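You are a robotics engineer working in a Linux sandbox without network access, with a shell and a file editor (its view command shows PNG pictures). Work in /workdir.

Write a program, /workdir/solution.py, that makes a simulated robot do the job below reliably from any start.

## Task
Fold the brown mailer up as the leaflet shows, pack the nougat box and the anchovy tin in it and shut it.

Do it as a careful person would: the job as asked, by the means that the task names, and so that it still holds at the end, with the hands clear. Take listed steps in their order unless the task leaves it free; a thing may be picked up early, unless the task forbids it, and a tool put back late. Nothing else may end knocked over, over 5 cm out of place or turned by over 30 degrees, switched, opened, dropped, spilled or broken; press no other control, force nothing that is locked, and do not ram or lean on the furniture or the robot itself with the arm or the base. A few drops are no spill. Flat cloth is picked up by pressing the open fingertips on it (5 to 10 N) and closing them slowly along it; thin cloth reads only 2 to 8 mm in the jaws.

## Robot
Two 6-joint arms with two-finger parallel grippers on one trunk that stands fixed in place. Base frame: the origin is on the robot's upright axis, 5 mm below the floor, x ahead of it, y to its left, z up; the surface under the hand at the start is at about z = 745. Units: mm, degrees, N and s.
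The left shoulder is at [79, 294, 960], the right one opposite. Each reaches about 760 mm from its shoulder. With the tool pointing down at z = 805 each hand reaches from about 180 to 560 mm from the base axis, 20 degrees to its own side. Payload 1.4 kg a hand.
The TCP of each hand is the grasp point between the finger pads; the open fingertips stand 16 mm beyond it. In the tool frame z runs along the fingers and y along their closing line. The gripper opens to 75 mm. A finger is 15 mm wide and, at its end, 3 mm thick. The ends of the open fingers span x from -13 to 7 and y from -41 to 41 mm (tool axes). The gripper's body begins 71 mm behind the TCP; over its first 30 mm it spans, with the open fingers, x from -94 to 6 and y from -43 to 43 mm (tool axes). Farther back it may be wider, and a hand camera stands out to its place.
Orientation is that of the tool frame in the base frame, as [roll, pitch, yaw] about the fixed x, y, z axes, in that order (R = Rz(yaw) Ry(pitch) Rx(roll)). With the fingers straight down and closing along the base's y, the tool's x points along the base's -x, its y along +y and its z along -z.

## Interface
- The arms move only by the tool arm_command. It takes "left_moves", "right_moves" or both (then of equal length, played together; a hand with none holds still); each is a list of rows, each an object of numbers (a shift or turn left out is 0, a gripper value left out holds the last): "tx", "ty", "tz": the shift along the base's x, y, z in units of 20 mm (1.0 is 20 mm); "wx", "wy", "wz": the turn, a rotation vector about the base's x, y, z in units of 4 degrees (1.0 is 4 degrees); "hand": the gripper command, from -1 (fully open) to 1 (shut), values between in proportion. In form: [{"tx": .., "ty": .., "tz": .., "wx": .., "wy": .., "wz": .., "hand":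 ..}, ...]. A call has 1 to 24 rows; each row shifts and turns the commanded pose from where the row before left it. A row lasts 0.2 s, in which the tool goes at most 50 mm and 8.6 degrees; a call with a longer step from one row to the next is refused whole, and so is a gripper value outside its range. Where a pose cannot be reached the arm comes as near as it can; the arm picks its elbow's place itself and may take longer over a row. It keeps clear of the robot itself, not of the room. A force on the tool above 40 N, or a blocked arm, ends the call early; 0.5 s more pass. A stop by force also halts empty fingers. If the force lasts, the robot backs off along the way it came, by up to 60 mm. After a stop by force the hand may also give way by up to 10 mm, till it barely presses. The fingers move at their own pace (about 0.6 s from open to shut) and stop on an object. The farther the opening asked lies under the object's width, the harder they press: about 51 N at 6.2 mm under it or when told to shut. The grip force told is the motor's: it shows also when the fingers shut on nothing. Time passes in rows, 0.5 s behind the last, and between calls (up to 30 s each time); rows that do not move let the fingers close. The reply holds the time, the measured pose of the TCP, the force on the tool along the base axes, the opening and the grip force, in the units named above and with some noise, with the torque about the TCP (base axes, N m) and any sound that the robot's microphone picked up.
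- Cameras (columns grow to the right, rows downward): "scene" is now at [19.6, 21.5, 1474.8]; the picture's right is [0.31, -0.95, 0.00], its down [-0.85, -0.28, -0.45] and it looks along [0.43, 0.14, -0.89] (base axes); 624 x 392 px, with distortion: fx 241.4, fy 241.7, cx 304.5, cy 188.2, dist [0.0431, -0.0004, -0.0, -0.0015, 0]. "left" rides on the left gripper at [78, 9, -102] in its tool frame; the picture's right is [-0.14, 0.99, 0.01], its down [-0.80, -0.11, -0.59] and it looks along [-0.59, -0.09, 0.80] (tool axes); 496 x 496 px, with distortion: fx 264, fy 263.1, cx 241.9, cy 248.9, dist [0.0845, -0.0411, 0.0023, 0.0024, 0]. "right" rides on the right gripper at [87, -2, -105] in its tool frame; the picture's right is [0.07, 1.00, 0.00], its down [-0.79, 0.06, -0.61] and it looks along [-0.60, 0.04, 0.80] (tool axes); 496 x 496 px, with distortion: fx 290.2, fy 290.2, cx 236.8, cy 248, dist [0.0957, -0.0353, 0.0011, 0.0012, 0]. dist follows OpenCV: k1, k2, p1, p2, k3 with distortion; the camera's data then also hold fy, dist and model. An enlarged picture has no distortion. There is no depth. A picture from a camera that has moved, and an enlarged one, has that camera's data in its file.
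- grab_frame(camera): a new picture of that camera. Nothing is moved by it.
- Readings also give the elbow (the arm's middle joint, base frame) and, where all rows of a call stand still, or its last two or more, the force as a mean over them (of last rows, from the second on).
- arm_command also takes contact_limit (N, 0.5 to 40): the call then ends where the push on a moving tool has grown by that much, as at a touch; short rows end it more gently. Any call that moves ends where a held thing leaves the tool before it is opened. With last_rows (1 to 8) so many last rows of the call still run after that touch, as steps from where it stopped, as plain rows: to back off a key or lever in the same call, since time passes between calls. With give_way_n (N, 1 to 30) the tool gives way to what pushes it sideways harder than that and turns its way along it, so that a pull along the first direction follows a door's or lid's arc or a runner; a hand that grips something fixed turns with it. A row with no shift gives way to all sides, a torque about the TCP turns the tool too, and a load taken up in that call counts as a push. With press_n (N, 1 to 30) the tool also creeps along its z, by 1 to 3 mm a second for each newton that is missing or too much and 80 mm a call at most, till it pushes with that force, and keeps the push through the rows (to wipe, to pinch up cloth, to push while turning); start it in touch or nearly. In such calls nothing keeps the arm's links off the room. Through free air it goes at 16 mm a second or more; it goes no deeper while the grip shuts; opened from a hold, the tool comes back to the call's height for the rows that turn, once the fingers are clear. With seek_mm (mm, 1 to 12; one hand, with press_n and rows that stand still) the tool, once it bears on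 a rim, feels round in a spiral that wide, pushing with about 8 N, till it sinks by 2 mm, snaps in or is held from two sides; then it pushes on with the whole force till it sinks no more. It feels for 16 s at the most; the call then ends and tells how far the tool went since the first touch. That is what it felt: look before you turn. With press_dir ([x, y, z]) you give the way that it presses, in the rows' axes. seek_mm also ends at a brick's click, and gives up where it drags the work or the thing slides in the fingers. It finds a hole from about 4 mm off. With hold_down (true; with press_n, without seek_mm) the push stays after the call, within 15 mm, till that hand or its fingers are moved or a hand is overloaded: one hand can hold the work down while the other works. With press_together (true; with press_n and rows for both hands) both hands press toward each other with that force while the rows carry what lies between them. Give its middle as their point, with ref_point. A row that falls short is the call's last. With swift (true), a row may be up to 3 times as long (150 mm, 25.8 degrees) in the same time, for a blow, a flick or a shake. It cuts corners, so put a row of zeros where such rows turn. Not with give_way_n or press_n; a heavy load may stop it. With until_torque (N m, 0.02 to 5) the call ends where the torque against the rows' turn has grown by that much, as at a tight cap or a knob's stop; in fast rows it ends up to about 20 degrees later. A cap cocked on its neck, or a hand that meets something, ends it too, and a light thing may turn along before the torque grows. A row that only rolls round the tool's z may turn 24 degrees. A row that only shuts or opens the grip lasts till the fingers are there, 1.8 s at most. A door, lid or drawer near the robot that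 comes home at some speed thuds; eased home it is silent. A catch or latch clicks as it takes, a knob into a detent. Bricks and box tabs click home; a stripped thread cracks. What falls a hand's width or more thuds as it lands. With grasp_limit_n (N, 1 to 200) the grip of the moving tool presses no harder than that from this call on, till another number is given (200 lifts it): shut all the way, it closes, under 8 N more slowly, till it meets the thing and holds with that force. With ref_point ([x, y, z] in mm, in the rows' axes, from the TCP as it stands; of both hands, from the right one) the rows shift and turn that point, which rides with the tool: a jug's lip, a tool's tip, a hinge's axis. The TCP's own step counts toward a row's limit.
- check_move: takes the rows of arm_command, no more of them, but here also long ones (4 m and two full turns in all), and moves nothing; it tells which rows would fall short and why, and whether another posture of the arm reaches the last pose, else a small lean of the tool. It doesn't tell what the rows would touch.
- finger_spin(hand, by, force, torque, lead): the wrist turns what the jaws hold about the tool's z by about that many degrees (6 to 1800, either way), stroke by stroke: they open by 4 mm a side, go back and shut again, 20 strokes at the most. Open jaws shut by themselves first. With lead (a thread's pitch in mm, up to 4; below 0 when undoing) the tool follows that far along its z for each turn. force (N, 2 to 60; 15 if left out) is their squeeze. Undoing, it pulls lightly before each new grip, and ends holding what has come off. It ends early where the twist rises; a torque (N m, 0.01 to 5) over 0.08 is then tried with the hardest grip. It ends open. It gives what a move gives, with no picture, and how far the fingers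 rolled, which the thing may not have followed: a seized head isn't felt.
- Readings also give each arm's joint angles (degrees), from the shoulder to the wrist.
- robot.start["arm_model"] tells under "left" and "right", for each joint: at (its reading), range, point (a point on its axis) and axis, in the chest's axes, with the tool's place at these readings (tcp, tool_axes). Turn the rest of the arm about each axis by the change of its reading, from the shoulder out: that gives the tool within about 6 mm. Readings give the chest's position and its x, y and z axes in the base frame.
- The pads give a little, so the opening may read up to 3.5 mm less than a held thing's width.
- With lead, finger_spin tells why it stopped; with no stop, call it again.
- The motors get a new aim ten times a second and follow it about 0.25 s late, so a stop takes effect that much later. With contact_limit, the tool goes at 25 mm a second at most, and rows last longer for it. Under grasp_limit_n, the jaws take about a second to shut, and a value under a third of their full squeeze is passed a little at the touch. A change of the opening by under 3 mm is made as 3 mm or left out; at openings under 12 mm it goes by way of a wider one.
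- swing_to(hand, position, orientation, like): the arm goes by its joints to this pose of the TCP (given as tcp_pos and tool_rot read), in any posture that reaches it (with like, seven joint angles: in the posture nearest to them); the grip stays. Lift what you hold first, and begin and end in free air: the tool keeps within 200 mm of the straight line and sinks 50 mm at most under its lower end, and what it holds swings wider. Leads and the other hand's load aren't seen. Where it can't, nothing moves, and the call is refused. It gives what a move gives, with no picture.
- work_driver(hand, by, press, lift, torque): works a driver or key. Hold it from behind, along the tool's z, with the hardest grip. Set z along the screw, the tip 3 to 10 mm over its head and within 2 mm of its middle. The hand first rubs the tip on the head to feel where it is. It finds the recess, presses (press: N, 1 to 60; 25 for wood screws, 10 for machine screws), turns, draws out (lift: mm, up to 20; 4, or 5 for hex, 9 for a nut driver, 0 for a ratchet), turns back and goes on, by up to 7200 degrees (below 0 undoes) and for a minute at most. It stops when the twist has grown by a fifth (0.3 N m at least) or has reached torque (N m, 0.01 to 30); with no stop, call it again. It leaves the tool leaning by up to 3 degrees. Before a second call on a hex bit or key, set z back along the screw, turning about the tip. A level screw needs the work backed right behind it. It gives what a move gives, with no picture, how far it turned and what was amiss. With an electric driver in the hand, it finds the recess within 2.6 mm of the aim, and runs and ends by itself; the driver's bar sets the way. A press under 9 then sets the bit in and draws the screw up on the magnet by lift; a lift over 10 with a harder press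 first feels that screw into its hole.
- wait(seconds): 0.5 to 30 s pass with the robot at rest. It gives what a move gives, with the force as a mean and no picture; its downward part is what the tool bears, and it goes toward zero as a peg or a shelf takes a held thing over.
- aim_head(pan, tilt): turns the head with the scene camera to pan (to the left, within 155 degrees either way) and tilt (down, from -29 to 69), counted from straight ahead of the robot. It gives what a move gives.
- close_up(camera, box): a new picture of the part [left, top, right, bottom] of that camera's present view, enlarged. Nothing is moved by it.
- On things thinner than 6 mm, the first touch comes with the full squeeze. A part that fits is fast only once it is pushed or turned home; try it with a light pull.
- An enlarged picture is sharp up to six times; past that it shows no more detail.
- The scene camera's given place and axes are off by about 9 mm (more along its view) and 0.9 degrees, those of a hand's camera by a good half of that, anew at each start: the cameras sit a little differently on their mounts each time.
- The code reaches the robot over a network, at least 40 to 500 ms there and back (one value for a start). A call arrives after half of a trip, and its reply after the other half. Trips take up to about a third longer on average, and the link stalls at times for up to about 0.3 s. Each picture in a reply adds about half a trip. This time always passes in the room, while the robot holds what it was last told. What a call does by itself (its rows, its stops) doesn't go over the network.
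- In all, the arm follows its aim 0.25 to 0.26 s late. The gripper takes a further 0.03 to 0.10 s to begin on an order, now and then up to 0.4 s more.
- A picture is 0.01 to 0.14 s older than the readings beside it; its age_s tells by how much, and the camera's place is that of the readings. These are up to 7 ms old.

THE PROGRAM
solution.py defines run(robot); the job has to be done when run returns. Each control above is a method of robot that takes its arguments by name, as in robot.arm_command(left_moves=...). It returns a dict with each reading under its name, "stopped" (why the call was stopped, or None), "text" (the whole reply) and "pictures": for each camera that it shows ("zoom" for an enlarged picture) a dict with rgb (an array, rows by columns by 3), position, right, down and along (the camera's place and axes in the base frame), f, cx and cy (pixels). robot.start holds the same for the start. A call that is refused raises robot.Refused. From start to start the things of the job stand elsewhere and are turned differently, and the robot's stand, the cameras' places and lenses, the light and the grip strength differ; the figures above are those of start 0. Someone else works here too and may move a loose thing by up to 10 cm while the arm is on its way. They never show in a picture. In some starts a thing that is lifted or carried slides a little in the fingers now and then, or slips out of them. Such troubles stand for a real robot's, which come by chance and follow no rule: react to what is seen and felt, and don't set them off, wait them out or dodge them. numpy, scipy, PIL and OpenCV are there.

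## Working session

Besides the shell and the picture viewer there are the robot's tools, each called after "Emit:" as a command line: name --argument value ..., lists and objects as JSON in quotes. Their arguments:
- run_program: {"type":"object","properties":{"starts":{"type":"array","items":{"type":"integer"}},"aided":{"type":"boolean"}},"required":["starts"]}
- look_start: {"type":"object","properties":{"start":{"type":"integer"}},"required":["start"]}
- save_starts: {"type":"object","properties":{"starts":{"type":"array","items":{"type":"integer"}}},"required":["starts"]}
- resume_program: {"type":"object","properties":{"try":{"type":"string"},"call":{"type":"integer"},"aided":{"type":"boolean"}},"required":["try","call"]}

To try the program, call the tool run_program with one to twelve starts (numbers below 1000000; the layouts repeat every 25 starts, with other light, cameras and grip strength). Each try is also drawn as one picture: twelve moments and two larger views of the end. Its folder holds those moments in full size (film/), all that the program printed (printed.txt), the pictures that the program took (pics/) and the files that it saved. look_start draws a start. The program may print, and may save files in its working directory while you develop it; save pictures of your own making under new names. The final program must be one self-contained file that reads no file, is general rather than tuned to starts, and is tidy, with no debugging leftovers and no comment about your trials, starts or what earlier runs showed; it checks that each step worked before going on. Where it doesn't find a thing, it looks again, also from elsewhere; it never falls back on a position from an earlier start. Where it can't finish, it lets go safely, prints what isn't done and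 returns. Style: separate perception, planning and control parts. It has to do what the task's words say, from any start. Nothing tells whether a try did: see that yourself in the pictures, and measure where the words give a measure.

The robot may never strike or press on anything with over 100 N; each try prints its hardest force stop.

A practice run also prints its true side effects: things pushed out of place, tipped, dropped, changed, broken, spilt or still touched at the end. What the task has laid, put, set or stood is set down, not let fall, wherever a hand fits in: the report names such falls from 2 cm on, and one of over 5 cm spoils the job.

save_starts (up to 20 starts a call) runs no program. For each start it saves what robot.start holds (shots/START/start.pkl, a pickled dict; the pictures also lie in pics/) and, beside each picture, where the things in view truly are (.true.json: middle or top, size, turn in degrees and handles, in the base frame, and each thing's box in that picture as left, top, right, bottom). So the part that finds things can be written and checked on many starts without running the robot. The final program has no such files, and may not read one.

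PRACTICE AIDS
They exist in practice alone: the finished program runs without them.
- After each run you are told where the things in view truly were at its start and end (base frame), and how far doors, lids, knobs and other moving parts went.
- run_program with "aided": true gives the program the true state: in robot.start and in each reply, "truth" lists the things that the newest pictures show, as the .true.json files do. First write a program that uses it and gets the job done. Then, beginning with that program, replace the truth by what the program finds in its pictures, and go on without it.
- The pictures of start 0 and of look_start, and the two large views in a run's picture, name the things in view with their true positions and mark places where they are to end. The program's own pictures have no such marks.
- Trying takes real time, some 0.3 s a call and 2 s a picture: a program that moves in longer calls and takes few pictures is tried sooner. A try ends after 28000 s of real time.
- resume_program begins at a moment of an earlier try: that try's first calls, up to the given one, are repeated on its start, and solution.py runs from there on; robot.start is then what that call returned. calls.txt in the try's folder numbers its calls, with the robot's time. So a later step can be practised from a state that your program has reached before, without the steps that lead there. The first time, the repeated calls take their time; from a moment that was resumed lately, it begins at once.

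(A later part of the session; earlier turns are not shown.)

```bash
cd /workdir && cat src/e_hands.py
```

```text
# ======================================================================================
# Control: what the hands do to the mailer and the goods
# ======================================================================================

CREASE_SET = 0.58  # a crease that is held bent for some seconds keeps this share of the bend


class Hands:
    """The single operations. Each starts from the mailer as last seen and leaves it as it is expected to be."""

    def __init__(self, body):
        self.body = body
        self.left, self.right = self.body.arms["left"], self.body.arms["right"]
        self.mailer = None

    # --- Basic moves

    def travel(self, arm, way, height=150):
        """Waypoints through free air to a pose, passing over the work at this height or more."""
        level = self.mailer.centre[2] + height
        return [replace(arm.aloft(arm.goal, level), speed=35), replace(arm.aloft(way, level), speed=40, by_joints=True),
                replace(way, speed=30)]

    def rest(self, *arms):
        away = [arm for arm in arms or (self.left, self.right) if np.linalg.norm(arm.goal.p - READY[arm.hand]) > 1]
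        if away:
            self.body.move({arm: self.travel(arm, Way(READY[arm.hand], DOWN), 200) for arm in away})
        for arm in away:
            if arm.astray:
                self.body.swing(arm, READY[arm.hand])

    def stand_aside(self):
        """Takes both hands out of the head's view of the table."""
        self.body.move({arm: [Way(vec(290, 420 * SIDE[hand], 1110), tilted(hand, 0, 60, 25), speed=45, by_joints=True)]
                        for hand, arm in self.body.arms.items()})

    def withdraw(self):
        """Lets go of whatever the hands hold or press, and draws them back."""
        for arm in sorted((self.left, self.right), key=lambda arm: np.linalg.norm(arm.load)):
            for _ in range(3):
                with suppress(Trouble):
                    here = arm.aloft(arm.here, 0)
                    arm.move(replace(here, rows=3, **SLACK), Way(width=min(75, arm.opening + 14 * (arm.opening > 1.5)), rows=4),
                             arm.aloft(here.back(70, speed=10), 0))
                    self.rest(arm)
                    break

    def expect(self, angles):
        self.mailer = self.mailer.folded(angles)

    def press(self, arm, way, force=20):
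        arm.move(*self.travel(arm, way.above(15)), replace(way, speed=6), Way(force=-force * Z, rows=4))

    def lift_off(self, arm):
        arm.move(Way(rows=4, **SLACK), arm.goal.above(15, speed=8))

    def take(self, arm, grip, opening=55, approach=45):
        """Closes the jaws on a panel's faces."""
        way = grip.way(self.mailer, width=opening, **SLACK)
        arm.move(way.back(approach), replace(way, speed=12), Way(width=0, rows=5), Way(rows=3), grasp_limit_n=35)
        if not 0.8 < arm.opening < 9:
            raise Trouble(f"the jaws missed the {grip.panel}")

    def carry(self, arm, grip, state, **load):
        state = self.mailer.folded(state) if isinstance(state, dict) else state
        arm.move(*grip.path(self.mailer, state, arm.load[:3], **load))
        self.mailer = state

    def let_go(self, arm, opening=40, retreat=45):
        arm.move(Way(rows=3, **SLACK), Way(width=opening, rows=3), Way(), arm.goal.back(retreat, speed=15))

    def pry_up(self, arm, name, goal, along=0.0):
        """Raises a flat flap off the table by rocking the spanning jaws about the finger at its crease."""
        span = Span.across(self.mailer, name, along)
        down = span.way(-3, 75, width=75)
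        angle = self.mailer.angles[name]
        arm.move(*self.travel(arm, down.above(12 + span.depth * sin(angle))), Way(), replace(down, speed=4),
                 span.way(-3, 75, 22, 3, rows=3), Way())
        while angle < goal:
            arm.move(span.way(-3, span.depth * cos(angle) + 4, 24, 3 if angle < 5 else 0, width=0), Way(rows=8), grasp_limit_n=12)
            opening = arm.opening
            stroke = min(13 + 1.2 * angle, 55)
            arm.move(*span.swing(-3, stroke, opening, 24, stroke / 16))
            self.body.wait(4)
            self.note(f"stroke {opening} {self.body.readings[arm.hand+'_grip_force']}", arm, 1)
            slipped = arm.opening < opening - 15
            arm.move(span.way(stroke, 72, 16, width=72, rows=3), Way())
            if slipped:
                break
            angle += 0.9 * (CREASE_SET * (angle + stroke + 3) - angle)
            arm.move(*span.swing(stroke, -3, 72, 16))
        arm.move(Way(rows=3, **SLACK), arm.goal.back(8, speed=4), arm.goal.back(65, speed=20))
        self.expect({name: angle})

    def push_round(self, arm, push, goal, tool=None, dwell=6, most=22):
        """Pushes a panel round to an angle, as hard as it takes, and holds it there for the crease to set."""
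        effort, ahead = np.zeros(3), push.angle_of(arm.goal.p)
        for _ in range(50):
            angle = push.angle_of(arm.here.p)
            lag = push.lag(arm.here.p, ahead)
            effort = np.clip(effort + np.clip(0.17 * (lag - np.clip(lag, -1, 1) * (0, 1.5, 1.5)), -1.5, 1.5), -3, (most, 3, 3))
            ahead = min(ahead + 12, angle + 20, goal)
            arm.move(Way(push.at(ahead), tool and tool(ahead), push.frame(ahead) @ effort, rows=2))
            angle > 125 and self.trace(f"{angle:.0f}/{effort[0]:.0f}")
            dwell -= angle > goal - 5 or effort[0] == most
            if dwell < 0:
                break
        self.note("pushed", arm, 1)
        rest = CREASE_SET * angle
        arm.move(*[Way(push.at(a), tool and tool(a), max(0, a - rest) / (angle - rest) * push.frame(a) @ effort)
                   for a in np.linspace(angle, rest - 8, 10)])

    def drag(self, paths, goal):
        """Slides and turns the flat blank under two fingertips."""
        plans = dict(zip((self.left, self.right), paths))
        self.body.move({arm: self.travel(arm, ways[0].above(15, **SLACK), 80) for arm, ways in plans.items()})
        self.body.move({arm: [replace(ways[0], speed=5, **SLACK), Way(force=-7 * Z, rows=3)] for arm, ways in plans.items()})
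        self.body.follow({arm: ways + ways[-1:] * 2 for arm, ways in plans.items()}, most=vec(4, 4, 0))
        self.note(f"drag {(paths[0][0].p-self.mailer.centre)@self.mailer.axes} to {goal.centre[:2]} {goal.yaw:.0f}", self.left), self.note(f"drag {(paths[1][0].p-self.mailer.centre)@self.mailer.axes}", self.right)
        self.body.move({arm: [replace(arm.aloft(arm.here, 0), rows=3, **SLACK), arm.aloft(arm.here, goal.centre[2] + 30)] for arm in plans})
        self.mailer = goal

    # --- The folds

    def push_front_wall(self):
        arm, axes = self.right, self.mailer.axes
        push = Push.on(self.mailer, "front wall", (-30, -102))

        def tool(angle):
            return axes @ rot(np.interp(angle, (60, 150), (58, 28)) * X) @ rot(-22 * Y) @ DOWN

        self.hold_base(self.left, (-30, 38), 35)
        outside = Way(self.mailer.at(-30, -135, 0), tool(0), width=0)
        arm.move(*self.travel(arm, outside.above(25), 120), replace(outside, speed=5),
                 Way(self.mailer.at(-30, -104, 0), force=-1.5 * Z, speed=5), Way(push.at(15), speed=4, **SLACK))
        self.push_round(arm, push, 162, tool, most=14)
        arm.move(arm.goal.back(60))
        self.lift_off(self.left)
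        self.expect({"front wall": 90, "left front ear": -38, "right front ear": -38})

    def hold_base(self, arm, point, lean, pitch=20):
        self.press(arm, Way(self.mailer.at(*point, CARD / 2), rot(-SIDE[arm.hand] * lean * X) @ rot(-pitch * Y) @ DOWN, width=0), 24)

    def lift_lid(self):
        arm = self.left
        self.expect({"tuck": self.mailer.angles["tuck"] + 10})
        grip = Grip("tuck", (0, 247), -60, -1)
        arm.move(*self.travel(arm, grip.way(self.mailer).back(45), 70))
        self.take(arm, grip, 45)
        for wall, lid, tuck, pull, pause in ((8, 2, 33, 6, 0), (45, 15, 5, 7, 3), (80, 15, -15, 7, 5), (48, 8, -8, 0, 0)):
            along = self.mailer.axes @ vec(0, cos(wall + lid + 15), sin(wall + lid + 15))
            self.carry(arm, grip, {"back wall": wall, "lid": lid, "tuck": tuck}, force=pull * along)
            if pause:
                self.body.wait(pause)
        self.let_go(arm, retreat=75)

    def push_back_wall(self):
        arm, axes = self.left, self.mailer.axes
        push = Push.on(self.mailer, "back wall", (-10, 102))
        start = Way(push.at(max(45, self.mailer.angles["back wall"] - 10)) + 15 * axes[:, 1], axes @ rot(-58 * X) @ rot(-22 * Y) @ DOWN, width=0)
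        behind = replace(start, p=self.mailer.at(-10, 260, 60))
        over = behind.above(110, R=rot(25 * axes[:, 0]) @ start.R)
        arm.move(*self.travel(arm, over, 230), behind, replace(start, speed=15))
        self.push_round(arm, push, 162, dwell=7, most=17)
        arm.move(behind, over)
        self.expect({"back wall": 87, "lid": -44, "tuck": 0, "left back ear": -35, "right back ear": -35})

    def raise_back_wall(self):
        self.hold_base(self.right, (-20, -10), 12)
        if self.mailer.angles["back wall"] < 35:
            self.lift_lid()
            self.note("lifted", self.left, 2)
        self.push_back_wall()
        self.lift_off(self.right)

    def shift(self, goal, lean=0):
        """Slides the mailer over the table by its front wall."""
        arm = self.left
        self.expect({"front wall": self.mailer.angles["front wall"] + lean})
        grip = Grip("front wall", (-25, -85), 80, 1)
        arm.move(*self.travel(arm, grip.way(self.mailer, width=50).back(60), 210))
        self.take(arm, grip)
        self.carry(arm, grip, replace(goal, angles=self.mailer.angles))
        self.let_go(arm)

    def fold_ear(self, side, end):
        arm, name = self.body.arms[side], f"{side} {end} ear"
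        push = Push.on(self.mailer, name, (-126 * SIDE[side], 60 if end == "back" else -60))

        def tool(angle):
            pitch = np.interp(angle, (0, 100), (17, 0)) if end == "back" else 0
            return rot(25 * unit(np.cross(push.onward(max(angle, 90)), Z))) @ tilted(side, 0, pitch, 75)

        first = self.mailer.angles[name] - 22
        outside = Way(push.at(first, 1.75), tool(first), width=0, speed=12)
        arm.move(*self.travel(arm, outside.back(110), 120), Way(), outside, Way(push.at(first - 4), speed=8))
        self.push_round(arm, push, 146, tool, dwell=5, most=6)
        arm.move(arm.goal.back(75, speed=15))
        self.expect({name: 86})

    def fold_ears(self, side, ends):
        holder = self.body.arms[OTHER[side]]
        self.hold_base(holder, (0, 5), 20, 28)
        for end in ends:
            self.fold_ear(side, end)
        self.lift_off(holder)

    def clamp_side(self, arm, y, z, force):
        """Closes the jaws astride the hand's own side of the box."""
        way = Way(self.mailer.at(-90.5 * SIDE[arm.hand], y, z), self.mailer.axes @ rot(90 * Z) @ rot(-30 * Y) @ DOWN)
        arm.move(*self.travel(arm, way.above(75 - z, width=45)), Way(), replace(way, speed=12), Way(width=22, rows=2),
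                 Way(width=0, rows=6), Way(rows=4), grasp_limit_n=force)
        return way

    def set_wall(self, arm, end, goal=88):
        """Turns a long wall by its ear."""
        way = self.clamp_side(arm, 28 if end == "back" else -15, 16, 20)
        panel = PANELS[f"{end} wall"]
        hinge, axis = self.mailer.at(*panel.crease), self.mailer.axes @ panel.axis
        turns = [rot(axis * angle) for angle in np.linspace(0, goal - self.mailer.angles[f"{end} wall"], 10)]
        arm.move(*[Way(hinge + turn @ (way.p - hinge), turn @ way.R) for turn in turns], Way(rows=8))
        self.note("turned", arm, 1)
        self.let_go(arm, 30, 70)
        self.expect({f"{end} wall": goal})

    def roll_side(self, side):
        arm, mailer = self.body.arms[side], self.mailer
        holder = self.body.arms[OTHER[side]]
        out = mailer.axes @ PANELS[f"{side} outer wall"].outward
        axis = np.cross(out, Z)

        def outer_finger(u, z, lean, width=0, inward=0, down=0, torque=0, **details):
            turn = rot(-lean * axis)
            return Way(mailer.centre + u * out + z * Z - turn @ out * width / 2, turn @ rot((mailer.yaw + 90) * Z) @ rot(-22 * Y) @ DOWN,
                       -inward * out - down * Z, torque * axis, width, **{"speed": 5, "turn": 4, **details})

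        def polar(radius, angle, force=0):
            return outer_finger(93.2 + radius * cos(angle), radius * sin(angle), 58, 0, force * sin(angle), -force * cos(angle), speed=8)

        flat = self.mailer.angles[f"{side} outer wall"] < 30
        held = self.clamp_side(holder, 8, 12, 35)
        self.note("clamped", holder, 1)
        if flat:
            self.body.move({holder: [held.above(34, speed=5)], arm: self.travel(arm, polar(155, 4), 120)})
            arm.move(polar(105, 6))
        holder.move(replace(held, speed=5), Way(force=-8 * Z, rows=3))
        if flat:
            arm.move(polar(102, 15, 0.5), polar(93, 40, 1), polar(82, 65, 1.5), polar(74, 84, 1.5), Way(rows=15), polar(74, 50))
        else:
            arm.move(*self.travel(arm, polar(110, 20), 120))
        arm.move(polar(48, 35), polar(48, 65, 0.5), polar(48, 82, 1.5))
        self.note("outer", arm, 2)
        arm.follow([outer_finger(104, 47, 58, width, 1) for width in (15, 24, 32, 39, 46)], grasp_limit_n=40)
        arm.follow([outer_finger(103, 48, lean, 46, 0, 2 * cos(lean), 0.04) for lean in (48, 38, 28, 18, 8, 0)])
        self.note("over", arm, 1)
        arm.follow([outer_finger(98, z, 0, 46, 0.5, 3, 0.04) for z in (42, 35, 28, 21, 18)])
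        self.note("down", arm, 1)
        arm.follow([outer_finger(96, 17, 0, width, 1) for width in (38, 30, 22, 15)])
        self.note("shut", arm, 1)
        arm.move(Way(width=0), Way(rows=12))
        self.note("squeezed", arm, 1)
        self.let_go(arm, 30, 70)
        self.note("free", arm, 1)
        self.let_go(holder, 30, 80)
        self.expect(on_side(side, ROLLED))

    def seat_tabs(self, side):
        """Wipes a rolled side down between the pads. Gives the number of clicks that the tabs made."""
        arm, before = self.body.arms[side], self.body.clicks
        way = self.clamp_side(arm, 8, 34, 9)
        for depth, force in ((6, 6), (12, 12), (20, 16)):
            if self.body.clicks < before + 2:
                arm.move(way.above(-depth, force=-force * Z, speed=2), Way(rows=3))
                self.note("seat", arm, 1)
        arm.move(replace(arm.here, rows=3, **SLACK))
        self.let_go(arm, 30, 70)
        return self.body.clicks - before

    def fold_wing(self, side, goal=149):
        arm, name = self.body.arms[side], f"{side} lid wing"
        lid = self.mailer.angles["lid"]

        def finger(wing, give, force=0.0):
            """The wing's edge rides on the finger's flank until it is upright; then the tip wipes it down."""
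            turn, shift = self.mailer.folded({name: wing, "lid": lid + give}).placement(name)
            lean = np.interp(wing, (30, 90), (50, 6))
            R = self.mailer.axes @ rot(90 * Z) @ rot(-40 * Y) @ rot(-lean * SIDE[side] * X) @ DOWN
            if wing <= 90:
                p = turn @ vec(-SIDE[side] * 132, 160, 0) + shift + R @ vec(0, 9 * SIDE[side], np.interp(wing, (50, 90), (24, 18)))
            else:
                p = turn @ vec(-SIDE[side] * 118, 158, -4) + shift
            return Way(p, R, force * turn[:, 2], width=0, speed=8)

        holder, under = self.body.arms[OTHER[side]], finger(-12, 0)
        self.clamp_side(holder, -5, 20, 35)
        holder.move(Way(force=-15 * Z, rows=3))
        arm.move(*self.travel(arm, replace(under, p=under.p - 40 * SIDE[side] * self.mailer.axes[:, 0]), 200), under)
        arm.move(finger(25, 11, 0.5), finger(45, 14, 1), finger(65, 13, 1.5))
        self.note("w65", arm, 1)
        arm.move(finger(90, 6, 2), finger(110, 0, 2.5), finger(130, -8, 2.5), finger(goal, -19, 2.5), Way(rows=20))
        self.note("wend", arm, 1)
        arm.move(finger(140, -18, 1.5), finger(115, -6, 0.5), finger(92, 0), finger(70, 0), finger(70, 0).back(60))
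        self.let_go(holder, 30, 70)
        self.expect({name: 93})

    def fold_tuck(self, goal=120):
        arm = self.left
        grip = Grip("tuck", (0, 247), -60, -1)
        self.hold_base(self.right, (0, -15), 12)
        arm.move(*self.travel(arm, grip.way(self.mailer, width=45).back(45), 200))
        self.take(arm, grip, 45)
        wall = self.mailer.angles["back wall"]
        self.carry(arm, grip, {"lid": 108 - goal - wall, "tuck": goal})
        self.body.wait(5)
        self.note("tucked", arm, 2)
        self.carry(arm, grip, {"lid": 30 - wall, "tuck": CREASE_SET * goal})
        self.let_go(arm, 30, 60)
        self.lift_off(self.right)

    def shut(self):
        left, right, mailer = self.left, self.right, self.mailer
        wall, tuck = mailer.angles["back wall"], mailer.angles["tuck"]

        def on_lid(rise, force=0.0, radius=65):
            turn, shift = mailer.folded({"lid": rise - wall}).placement("lid")
            R = mailer.axes @ rot(-np.interp(rise, (60, 130), (58, 32)) * X) @ rot(-22 * Y) @ DOWN
            return Way(turn @ vec(0, 115 + radius, -4) + shift, R, force * turn[:, 2], width=0, speed=5)

        def on_tuck(rise, bend, force=0.0):
            turn, shift = mailer.folded({"lid": rise - wall, "tuck": bend}).placement("tuck")
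            return Way(turn @ vec(0, 252, -4) + shift, mailer.axes @ rot(58 * X) @ rot(-22 * Y) @ DOWN, force * turn[:, 2], width=0, speed=5)

        first = on_lid(wall + mailer.angles["lid"] - 15, radius=85)
        stop = Way(mailer.at(0, -60, 45), mailer.axes @ rot(58 * X) @ rot(-22 * Y) @ DOWN, width=0, speed=5)
        self.body.move({left: [*self.travel(left, replace(first, p=first.p + 45 * mailer.axes[:, 1]), 200), first],
                        right: [*self.travel(right, stop.back(25)), stop]})
        for rise in (45, 65, 85, 105, 120, 138):
            left.move(on_lid(rise, 1, np.interp(rise, (45, 138), (85, 65))), Way(rows=3))
            self.note(f"lid{rise}", left, 1)
        right.move(stop.back(70, speed=15), replace(on_tuck(138, tuck - 25).back(30), speed=15))
        for bend in (tuck, 85, 100, 112):
            right.move(on_tuck(138, bend, (bend - tuck) / 20), Way())
            self.note(f"tuck{bend:.0f}", right, 1)
        for rise in (145, 152, 159):
            self.body.move({left: [on_lid(rise, 2), Way()], right: [on_tuck(rise, 112, 2), Way()]})
            self.note(f"both{rise}", right, 1)
        right.move(on_tuck(159, 80), on_tuck(159, 80).back(40))
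        self.note("in", left, 3)
        for rise, force in ((170, 2), (180, 3), (180, 6), (180, 10)):
            left.move(on_lid(rise, force), Way(rows=8))
            self.note(f"home{rise}", left, 1)
        left.move(Way(rows=4, **SLACK), on_lid(165), on_lid(165).back(60))
        self.expect({"lid": 91, "tuck": 89})

    # --- The goods

    def pick(self, arm, way):
        arm.move(way.above(25, width=75), Way(rows=2), replace(way, speed=8), Way(width=0), Way(rows=8), grasp_limit_n=10)
        self.note("picked", arm, 1)
        if not 36 < arm.opening < 55:
            raise Trouble("the jaws missed the packet")

    def put(self, arm, way):
        width = arm.opening
        arm.move(way.above(14, speed=9))
        arm.follow([way.above(z, **SLACK) for z in (14, 13, 12, 11, 7, 3, 0, -2, -3, -3)])
        self.note("placed", arm, 1)
        arm.move(Way(rows=3, **SLACK), Way(width=min(75, width + 12), rows=3), Way(), replace(arm.aloft(way, way.p[2] + 70), speed=12))
```

```bash
cd /workdir && cat src/f_job.py; cat dev/harness.py; cat dev/b.sh; cat dev/ed.py
```

```text
# ======================================================================================
# The job
# ======================================================================================

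class Job:
    """Takes the steps in the leaflet's order, and looks after each operation whether it has worked."""

    def __init__(self, robot):
        self.body = Body(robot)
        self.eyes, self.hands = Eyes(self.body), Hands(self.body)
        self.mailer = self.table = self.stations = None
        self.packets, self.locked = {}, set()

    @property
    def models(self):
        return [arm.model for arm in self.body.arms.values()]

    def steps(self):
        return [("find the mailer and calibrate the arms on it", self.get_bearings),
                ("make room for the work", self.make_room),
                ("lay the blank straight", self.lay_straight),
                ("raise the front wall", self.raise_front_wall),
                ("raise the back wall", self.raise_back_wall),
                ("fold in the ears", self.fold_ears),
                ("roll in the right side", lambda: self.roll_in("right")),
                ("roll in the left side", lambda: self.roll_in("left")),
                ("seat the tabs", self.seat_tabs),
                ("fold the lid's wings", self.fold_wings),
                ("fold the tuck flap", self.fold_tuck),
                ("pack the nougat box", lambda: self.pack("nougat box", 0)),
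                ("pack the anchovy tin", lambda: self.pack("anchovy tin", WARES["nougat box"].size[2])),
                ("shut the lid", self.shut)]

    def achieve(self, done, operation, tries=3):
        """Repeats an operation till its result is seen."""
        reason = "it did not take"
        for _ in range(tries):
            if done():
                return
            try:
                operation()
                self.hands.rest()
            except Trouble as trouble:
                reason = str(trouble)
                self.hands.trace(f"TROUBLE {trouble}\n")
                self.hands.withdraw()
            self.look()
        if not done():
            raise Trouble(reason)

    # --- Looking

    def look(self):
        before, expected = self.mailer, self.hands.mailer
        moved = [name for name in CREASES if abs(expected.angles[name] - before.angles[name]) > 8 and name not in self.locked]
        for margin in (25, 110):
            picture = CardPicture(self.eyes.zoom(np.vstack(before.outlines() + expected.outlines()), margin), expected, self.table)
            seen, support = track(picture, (expected, before), moved, self.locked)
            self.seen(seen, support, picture)
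            if support > 0.7:
                self.mailer = self.hands.mailer = seen
                return
        raise Trouble("the mailer cannot be made out")

    def angle(self, *creases):
        return sum(self.mailer.angles[name] for name in creases)

    def stands_at(self, station, distance, turn):
        return np.linalg.norm(self.mailer.centre - station.centre) < distance and abs(wrap(self.mailer.yaw - station.yaw)) < turn

    def search(self, find, what):
        """Looks for something straight ahead, and failing that with the head turned."""
        found = find(self.eyes.whole())
        for pan, tilt in ((30, 55), (-25, 55), (5, 50)):
            if found is None:
                self.eyes.aim(pan, tilt)
                found = find(self.eyes.whole())
                self.eyes.aim()
                self.eyes.whole()
        if found is None:
            raise Trouble(f"the {what} is not to be seen")
        return found

    def find_packet(self, name):
        def find(view):
            rough = find_packet(view, name, self.table.grid.centre, (700, 1400), 2.5, self.table)
            return rough and find_packet(self.eyes.zoom(rough.rim, 50), name, rough.foot, (260, 260), 1.5)

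        self.hands.stand_aside()
        self.packets[name] = self.search(find, name)

    def find_blank(self):
        def find(view):
            rough = find_blank(view, 742)
            return rough and self.eyes.level_on(rough)

        self.hands.stand_aside()
        self.mailer = self.hands.mailer = self.search(find, "mailer")

    # --- Getting ready

    def calibrate_arm(self, arm):
        sightings = []
        for way in viewpoints(arm.hand, self.mailer):
            arm.move(replace(arm.aloft(way, self.mailer.centre[2] + 70), speed=40, by_joints=True))
            sightings.append(self.eyes.sighting(arm))
            if len(sightings) == 3:
                arm.model, _ = calibrate(arm.model, sightings, self.mailer)
        self.hands.rest(arm)
        self.hands.stand_aside()
        for _ in range(2):
            arm.model, misfits = calibrate(arm.model, sightings, self.mailer)
        self.hands.trace(f"cal {arm.hand} {misfits} {arm.model.offsets} {arm.model.shift}\n")
        return np.sum(misfits < 3) >= 8

    def get_bearings(self):
        self.eyes.aim()
        waiting = list(self.body.arms.values())
        for arm in waiting * 2:
            with suppress(Trouble):
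                if arm in waiting:
                    self.body.swing(arm, vec(215, 400 * SIDE[arm.hand], 960))
                    waiting.remove(arm)
        self.find_blank()
        for arm in self.body.arms.values():
            for _ in range(3):
                blank = self.mailer
                calibrated = self.calibrate_arm(arm)
                self.look()
                if calibrated and self.stands_at(blank, 3, 1):
                    break
            else:
                raise Trouble(f"the {arm.hand} hand's pictures do not agree")
        shift = np.mean([model.shift for model in self.models], axis=0)
        for model in self.models:
            model.shift -= shift
        self.eyes.mount[:3] -= shift @ self.eyes.frame.R
        self.mailer.centre -= shift

    def make_room(self):
        halves = [vec(490, y, self.mailer.centre[2]) + rectangle(620, 620) for y in (-300, 340)]
        self.table = Table([self.eyes.zoom(half) for half in halves], self.mailer)
        for name in WARES:
            self.find_packet(name)
        self.table.clear_of(self.packets.values())
        self.stations = Stations(self.table, self.mailer)
        self.hands.trace(f"stations {[s.centre[:2].tolist() for s in vars(self.stations).values()]}\n")
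        room = workspace(self.table, self.mailer, self.stations)
        for name in WARES:
            self.achieve(lambda: self.table.lookup(room, self.packets[name].rim).min() > 5, lambda: self.park(name, room))

    def park(self, name, room):
        packet, others = self.packets[name], [other for other in self.packets.values() if other.name != name]
        for place in parking_places(self.table, room, packet, others):
            if self.choose_grasp(packet, place)[0] > min(5, self.choose_grasp(packet, packet)[0] - 3):
                return self.carry(name, place)
        raise Trouble(f"there is no place for the {name}")

    def drag_toward(self, goal):
        most = 60 / max(60, abs(wrap(goal.yaw - self.mailer.yaw)))
        for share in (1, 0.7, 0.4, 0.2):
            stage = self.mailer.toward(goal, share * most)
            paths = drag_paths(self.models, self.table, self.mailer, stage)
            if paths:
                return self.hands.drag(paths, stage)
        raise Trouble("the blank is out of reach")

    def lay_straight(self):
        turning, walls = self.stations.turning, self.stations.walls

        def goal():
            if self.stands_at(walls, np.inf, 15):
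                return walls
            return turning if self.stands_at(turning, 35, 360) else replace(turning, yaw=self.mailer.yaw)

        self.achieve(lambda: self.stands_at(walls, 15, 6), lambda: self.drag_toward(goal()), 14)

    # --- The goods

    def choose_grasp(self, start, end):
        return choose_grasp(self.models, self.table, start, end)

    def hover_over(self, name, place):
        """Brings a hand over a packet, which its camera then places exactly. Gives the grasp for it."""
        for _ in range(4):
            packet = self.packets[name]
            worth, grasp = self.choose_grasp(packet, place)
            if worth == -np.inf:
                raise Trouble(f"the {name} is out of reach")
            arm = self.body.arms[grasp.hand]
            self.hands.rest(self.body.arms[OTHER[grasp.hand]])
            arm.move(*self.hands.travel(arm, grasp.way(packet, 0, width=75).above(45), 200))
            seen = find_packet(self.eyes.from_hand(arm), name, packet.foot, (260, 260), 1.5)
            self.saw(packet, seen, grasp, worth)
            if seen and np.linalg.norm(seen.foot - packet.foot) < 15 and abs(wrap(seen.yaw - packet.yaw, 180)) < 8:
                self.packets[name] = seen
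                return grasp
            self.hands.rest()
            self.find_packet(name)
        raise Trouble(f"the {name} does not stay where it is seen")

    def carry(self, name, place, height=45):
        grasp = self.hover_over(name, place)
        arm, end = self.body.arms[grasp.hand], grasp.way(place, 1)
        self.hands.pick(arm, grasp.way(self.packets[name], 0))
        arm.move(*[replace(way, speed=18) for way in self.hands.travel(arm, end, height)[:2]], Way(rows=2))
        self.hands.note("carried", arm, 1)
        self.hands.put(arm, end)
        seen = find_packet(self.eyes.from_hand(arm), name, place.foot, (260, 260), 1.5)
        self.saw(place, seen)
        if seen is None:
            raise Trouble(f"the {name} is not where it was put")
        self.packets[name] = seen

    def pack(self, name, height):
        def place():
            return Packet(name, self.mailer.at(0, 0, CARD / 2 + height), self.mailer.yaw)

        def packed():
            offset = abs((self.packets[name].foot - place().foot) @ self.mailer.axes)
            return np.all(offset < (73 - WARES[name].size[0] / 2, 12, 1))

        self.achieve(packed, lambda: self.carry(name, place(), 205), 4)

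    # --- The mailer

    def move_to(self, station, lean=0):
        self.achieve(lambda: self.stands_at(station, 15, 6), lambda: self.hands.shift(station, lean))

    def raise_front_wall(self):
        hands = self.hands
        self.achieve(lambda: self.angle("front wall") > 8, lambda: hands.pry_up(hands.left, "front wall", 15, 35), 4)
        self.achieve(lambda: self.angle("front wall") > 78, hands.push_front_wall)

    def raise_back_wall(self):
        hands = self.hands

        def operation():
            if self.angle("back wall", "lid", "tuck") < 15 and self.angle("back wall") < 35:
                hands.pry_up(hands.left, "tuck", 26)
            else:
                hands.raise_back_wall()

        self.achieve(lambda: self.angle("back wall") > 76, operation, 6)

    def fold_ears(self):
        def open_ears(side):
            return [end for end in ("front", "back") if self.angle(f"{side} {end} ear") < 72]

        self.move_to(self.stations.sides, 4)
        for side in SIDE:
            self.achieve(lambda: not open_ears(side), lambda: self.hands.fold_ears(side, open_ears(side)))

    def roll_in(self, side):
        def operation():
            for end in ("back", "front"):
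                self.achieve(lambda: 84.5 < self.angle(f"{end} wall") < 90.5, lambda: self.hands.set_wall(self.body.arms[side], end))
            self.hands.roll_side(side)

        self.achieve(lambda: self.angle(f"{side} outer wall") > 80 and self.angle(f"{side} wall top", f"{side} inner wall") > 150, operation)

    def seat_tabs(self):
        for side in SIDE:
            clicks = []
            self.achieve(lambda: sum(clicks) > 0, lambda: clicks.append(self.hands.seat_tabs(side)))
            self.hands.expect(on_side(side, ROLLED))
            self.locked |= set(on_side(side, ROLLED))

    def fold_wings(self):
        for side in SIDE:
            self.achieve(lambda: self.angle(f"{side} lid wing") > 83, lambda: self.hands.fold_wing(side))

    def fold_tuck(self):
        self.move_to(self.stations.packing)
        self.achieve(lambda: self.angle("tuck") > 55, self.hands.fold_tuck)

    def shut(self):
        self.achieve(lambda: self.angle("back wall", "lid") > 175, self.hands.shut, 1)


def run(robot):
    job = Job(robot)
    steps = job.steps()
    for index, (_, step) in enumerate(steps):
        try:
            step()
        except Trouble as trouble:
            print(f"Stopped: {trouble}. Not done: {'; '.join(name for name, _ in steps[index:])}.")
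            return
    print("The mailer is folded, packed and shut.")


import pickle, sys, time, traceback, zlib
np.set_printoptions(precision=1, suppress=True, linewidth=220)
PICS=True; UPTO=99; RESUME=None
class Tap:
    """logs all calls"""
    def __init__(s,robot): s.r=robot; s.start=robot.start; s.Refused=robot.Refused; s.log=[]; s.truth={}; s.last=robot.start; s.tag=None; s.dry=hasattr(type(robot),'put'); s.step=0; s.shown={}
    def __getattr__(s,n):
        def f(**k):
            r=getattr(s.r,n)(**k); e={a:b for a,b in r.items() if a!='pictures'}; e['call']=n; e['kw']=k; e['step']=s.step
            if 'left_tcp_pos' in r: s.last=r
            if n in('grab_frame','close_up'):
                s.truth={t['name'].replace('brown mailer ','').replace(' flap',''):t for t in r.get('truth',[]) or []}
                p=dict(r['pictures']['zoom' if n=='close_up' else k['camera']]); p['cam']=k['camera']; p['tag']=f"{len(s.log)+1}{k['camera'][0]}_{s.tag or ''}"; e['pic']=p; e['state']={a:b for a,b in s.last.items() if a not in('pictures','text','truth')}
            if n=='arm_command':
                odd=[l for l in r['text'].split('\n') if l and not l.startswith(('time_s','left_','right_','chest','head','left joints','right joints','stops so far'))]
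                if odd: print('NOTE',len(s.log)+1,str(odd)[:230],[f.name for f in traceback.extract_stack() if f.name not in('f','call','move','follow','<lambda>')][-2:])
            s.log.append(e); return r
        return f
def short(k): return ''.join(w[0] for w in k.split())
def tidy(s): print(' '.join(s.replace('[ ','[').replace('[ ','[').split()))
def note(self,tag,arm=None,pics=0):
    t=self.body.robot; s=f'. {tag} #{len(t.log)+1} t{t.last["time_s"]:.0f}'
    h,g=arm.here,arm.goal; s+=f' {arm.hand[0]} e{(h.p-g.p).round().astype(int)} F{arm.load[:3].round().astype(int)} w{arm.opening}'
    if pics and PICS:
        T={}
        for c in [arm.hand] if pics==1 else SIDE: t.tag=tag; t.grab_frame(camera=c); T.update(t.truth)
        t.tag=None; m=T.get('brown mailer')
        if m: s+=' | %d %d %d'%(*m['centre'][:2],m['yaw'])+(f" tilt{m['tilt']}" if m['tilt'] else '')
        new={k:v['now'] for k,v in sorted(T.items()) if 'now' in v and abs(v['now']-t.shown.get(k,0))>=1.5}; t.shown.update(new)
        s+=' '+' '.join(f"{short(k)}={v:.0f}" for k,v in new.items())
    tidy(s)
Hands.note=note
Hands.trace=lambda s,x: print(x,end='' if x.endswith('\n') else ' ') if x.endswith('\n') else None
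def seen(j,M,q,pic):
    t=j.body.robot; T=t.truth; t.log[-1]['fit']=dict(vars(M)); t.log[-1]['mount']=j.eyes.mount.copy(); t.log[-1]['guesses']=(dict(vars(j.hands.mailer)),dict(vars(j.mailer)),set(j.locked)); t.log[-1]['pic']['tag']+='look'
    s=f'LOOK #{len(t.log)} t{t.last["time_s"]:.0f} q{q:.2f} {M.centre[0]:.0f} {M.centre[1]:.0f} {M.yaw:.0f}'; m=T.get('brown mailer')
    if m: s+=' (%+.0f %+.0f %+.0f %+.0f)'%(*(M.centre-m['centre']),wrap(M.yaw-m['yaw']))+(f" tilt{m['tilt']}" if m['tilt'] else '')
    for n in CREASES:
        off=n in T and abs(M.angles[n]-T[n]['now'])
        if abs(M.angles[n]-j.mailer.angles[n])>(1 if n in('front wall','back wall') else 4) or off>8 and n not in j.locked: s+=f' {short(n)}={M.angles[n]:.0f}'+(f"({T[n]['now']:.0f})" if off>1.5 else '')
    tidy(s)
def saw(j,a,b,grasp=None,worth=0):
    t=j.body.robot; m=t.truth.get(a.name); t.log[-1]['pic']['tag']+='saw'
    tidy(f"SAW #{len(t.log)} {a.name[:3]} {a.foot} {a.yaw:.0f} -> {b and ((b.foot-a.foot)[:2].round(1).tolist(),round(wrap(b.yaw-a.yaw,180)))} c{find_packet.contrast:.2f} true {m and (m['centre'],m['yaw'],m['tilt'])} "+(f"{grasp.hand} p{grasp.pitch} {np.round(grasp.yaws)} w{worth:.0f}" if grasp else ''))
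Job.seen=seen; Job.saw=saw
def plain(o):
    if type(o).__name__ in('ArmModel','Mailer','Packet','Table','Stations','Grid','View'): return ('@',type(o).__name__,plain(vars(o)))
    if isinstance(o,dict): return {k:plain(v) for k,v in o.items()}
    if isinstance(o,(list,tuple)): return [plain(v) for v in o]
    return o.copy() if isinstance(o,(np.ndarray,set)) else o
def revive(o):
    if isinstance(o,tuple): c=globals()[o[1]]; x=c.__new__(c); x.__dict__.update(revive(o[2])); return x
    if isinstance(o,dict): return {k:revive(v) for k,v in o.items()}
    return [revive(v) for v in o] if isinstance(o,list) else o
def parts(j): return dict(job=j,eyes=j.eyes,hands=j.hands,**j.body.arms)
def snapshot(j):
    if j.eyes.frame: j.eyes.frame.rgb=np.zeros(j.eyes.frame.rgb.shape,'u1')
    return zlib.compress(pickle.dumps({n:plain({k:v for k,v in vars(o).items() if k not in('body','eyes','hands','left','right')}) for n,o in parts(j).items()}))
def go(j):
    t=j.body.robot; first=0
    if RESUME:
        first,blob=RESUME
        for n,d in pickle.loads(zlib.decompress(blob)).items(): vars(parts(j)[n]).update(revive(d))
    for i,(name,step) in list(enumerate(j.steps()))[first:UPTO]:
        if t.log: t.wait(seconds=.5); t.log[-1]['job']=(i,snapshot(j))
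        t.step=i; print(f'== {i} {name} #{len(t.log)} t{t.last["time_s"]:.0f} cpu{time.process_time():.0f}',flush=True); step()
    t.wait(seconds=.5); t.log[-1]['job']=(i+1,snapshot(j)); print('DONE')
def run(robot):
    so=sys.stdout; sys.stdout=open('out.txt','w'); t=Tap(robot)
    try: go(Job(t))
    except Exception: print("EXC",repr(sys.exc_info()[1]),[f"{f.name}:{f.lineno}" for f in traceback.extract_tb(sys.exc_info()[2])[2:]])
    finally:
        sys.stdout.close(); sys.stdout=so
        for e in t.log:
            if 'pic' in e: e['pic']['rgb']=cv2.imencode('.jpg',np.asarray(e['pic']['rgb']),[cv2.IMWRITE_JPEG_QUALITY,96 if 'fit' in e or e['step']<2 or 'saw' in e['pic']['tag'] else 75,cv2.IMWRITE_JPEG_SAMPLING_FACTOR,cv2.IMWRITE_JPEG_SAMPLING_FACTOR_444])[1]
        pickle.dump(t.log,open('log.pkl','wb'))
#!/bin/bash
# dev/b.sh 'settings' [run start step]
cd /workdir; cat src/*.py dev/harness.py > solution.py; echo "$1" >> solution.py
if [ -n "$2" ]; then python3 - $2 $3 $4 <<'P'
import sys,glob,pickle
d=f'runs/{sys.argv[1]}_start{sys.argv[2]}'; L=pickle.load(open(d+'/log.pkl','rb')); i,e=[(i,e) for i,e in enumerate(L) if e.get('job',(-1,))[0]==int(sys.argv[3])][-1]
last=int(open(d+'/calls.txt').read().strip().split('\n')[-1].split()[0])
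open('solution.py','a').write(f"RESUME={e['job']!r}\n"); print('resume',d[5:],i+1+last-len(L))
P
fi
python3 -m pyflakes solution.py 2>/dev/null | grep -v "redefinition\|multiple"; python3 -c "import solution"
import glob
def sub(a,b,n=1):
    hits=[p for p in sorted(glob.glob('/workdir/src/*.py'))+['/workdir/dev/harness.py'] if a in open(p).read()]
    assert len(hits)==1 and (n==0 or open(hits[0]).read().count(a)==n),(a[:70],hits)
    s=open(hits[0]).read(); open(hits[0],'w').write(s.replace(a,b))
def fn(file,head,new):
    """replaces a def/class that begins with head"""
    p=glob.glob(f'/workdir/src/{file}*')[0]; L=open(p).read().split('\n'); I=[i for i,l in enumerate(L) if l.lstrip().startswith(head)]; assert len(I)==1,(head,I)
    i=I[0]; ind=len(L[i])-len(L[i].lstrip()); j=i+1
    while j<len(L) and (not L[j].strip() or len(L[j])-len(L[j].lstrip())>ind): j+=1
    if new:
        while not L[j-1].strip(): j-=1
    open(p,'w').write('\n'.join(L[:i]+(new.strip('\n').split('\n') if new else [])+L[j:]))
```

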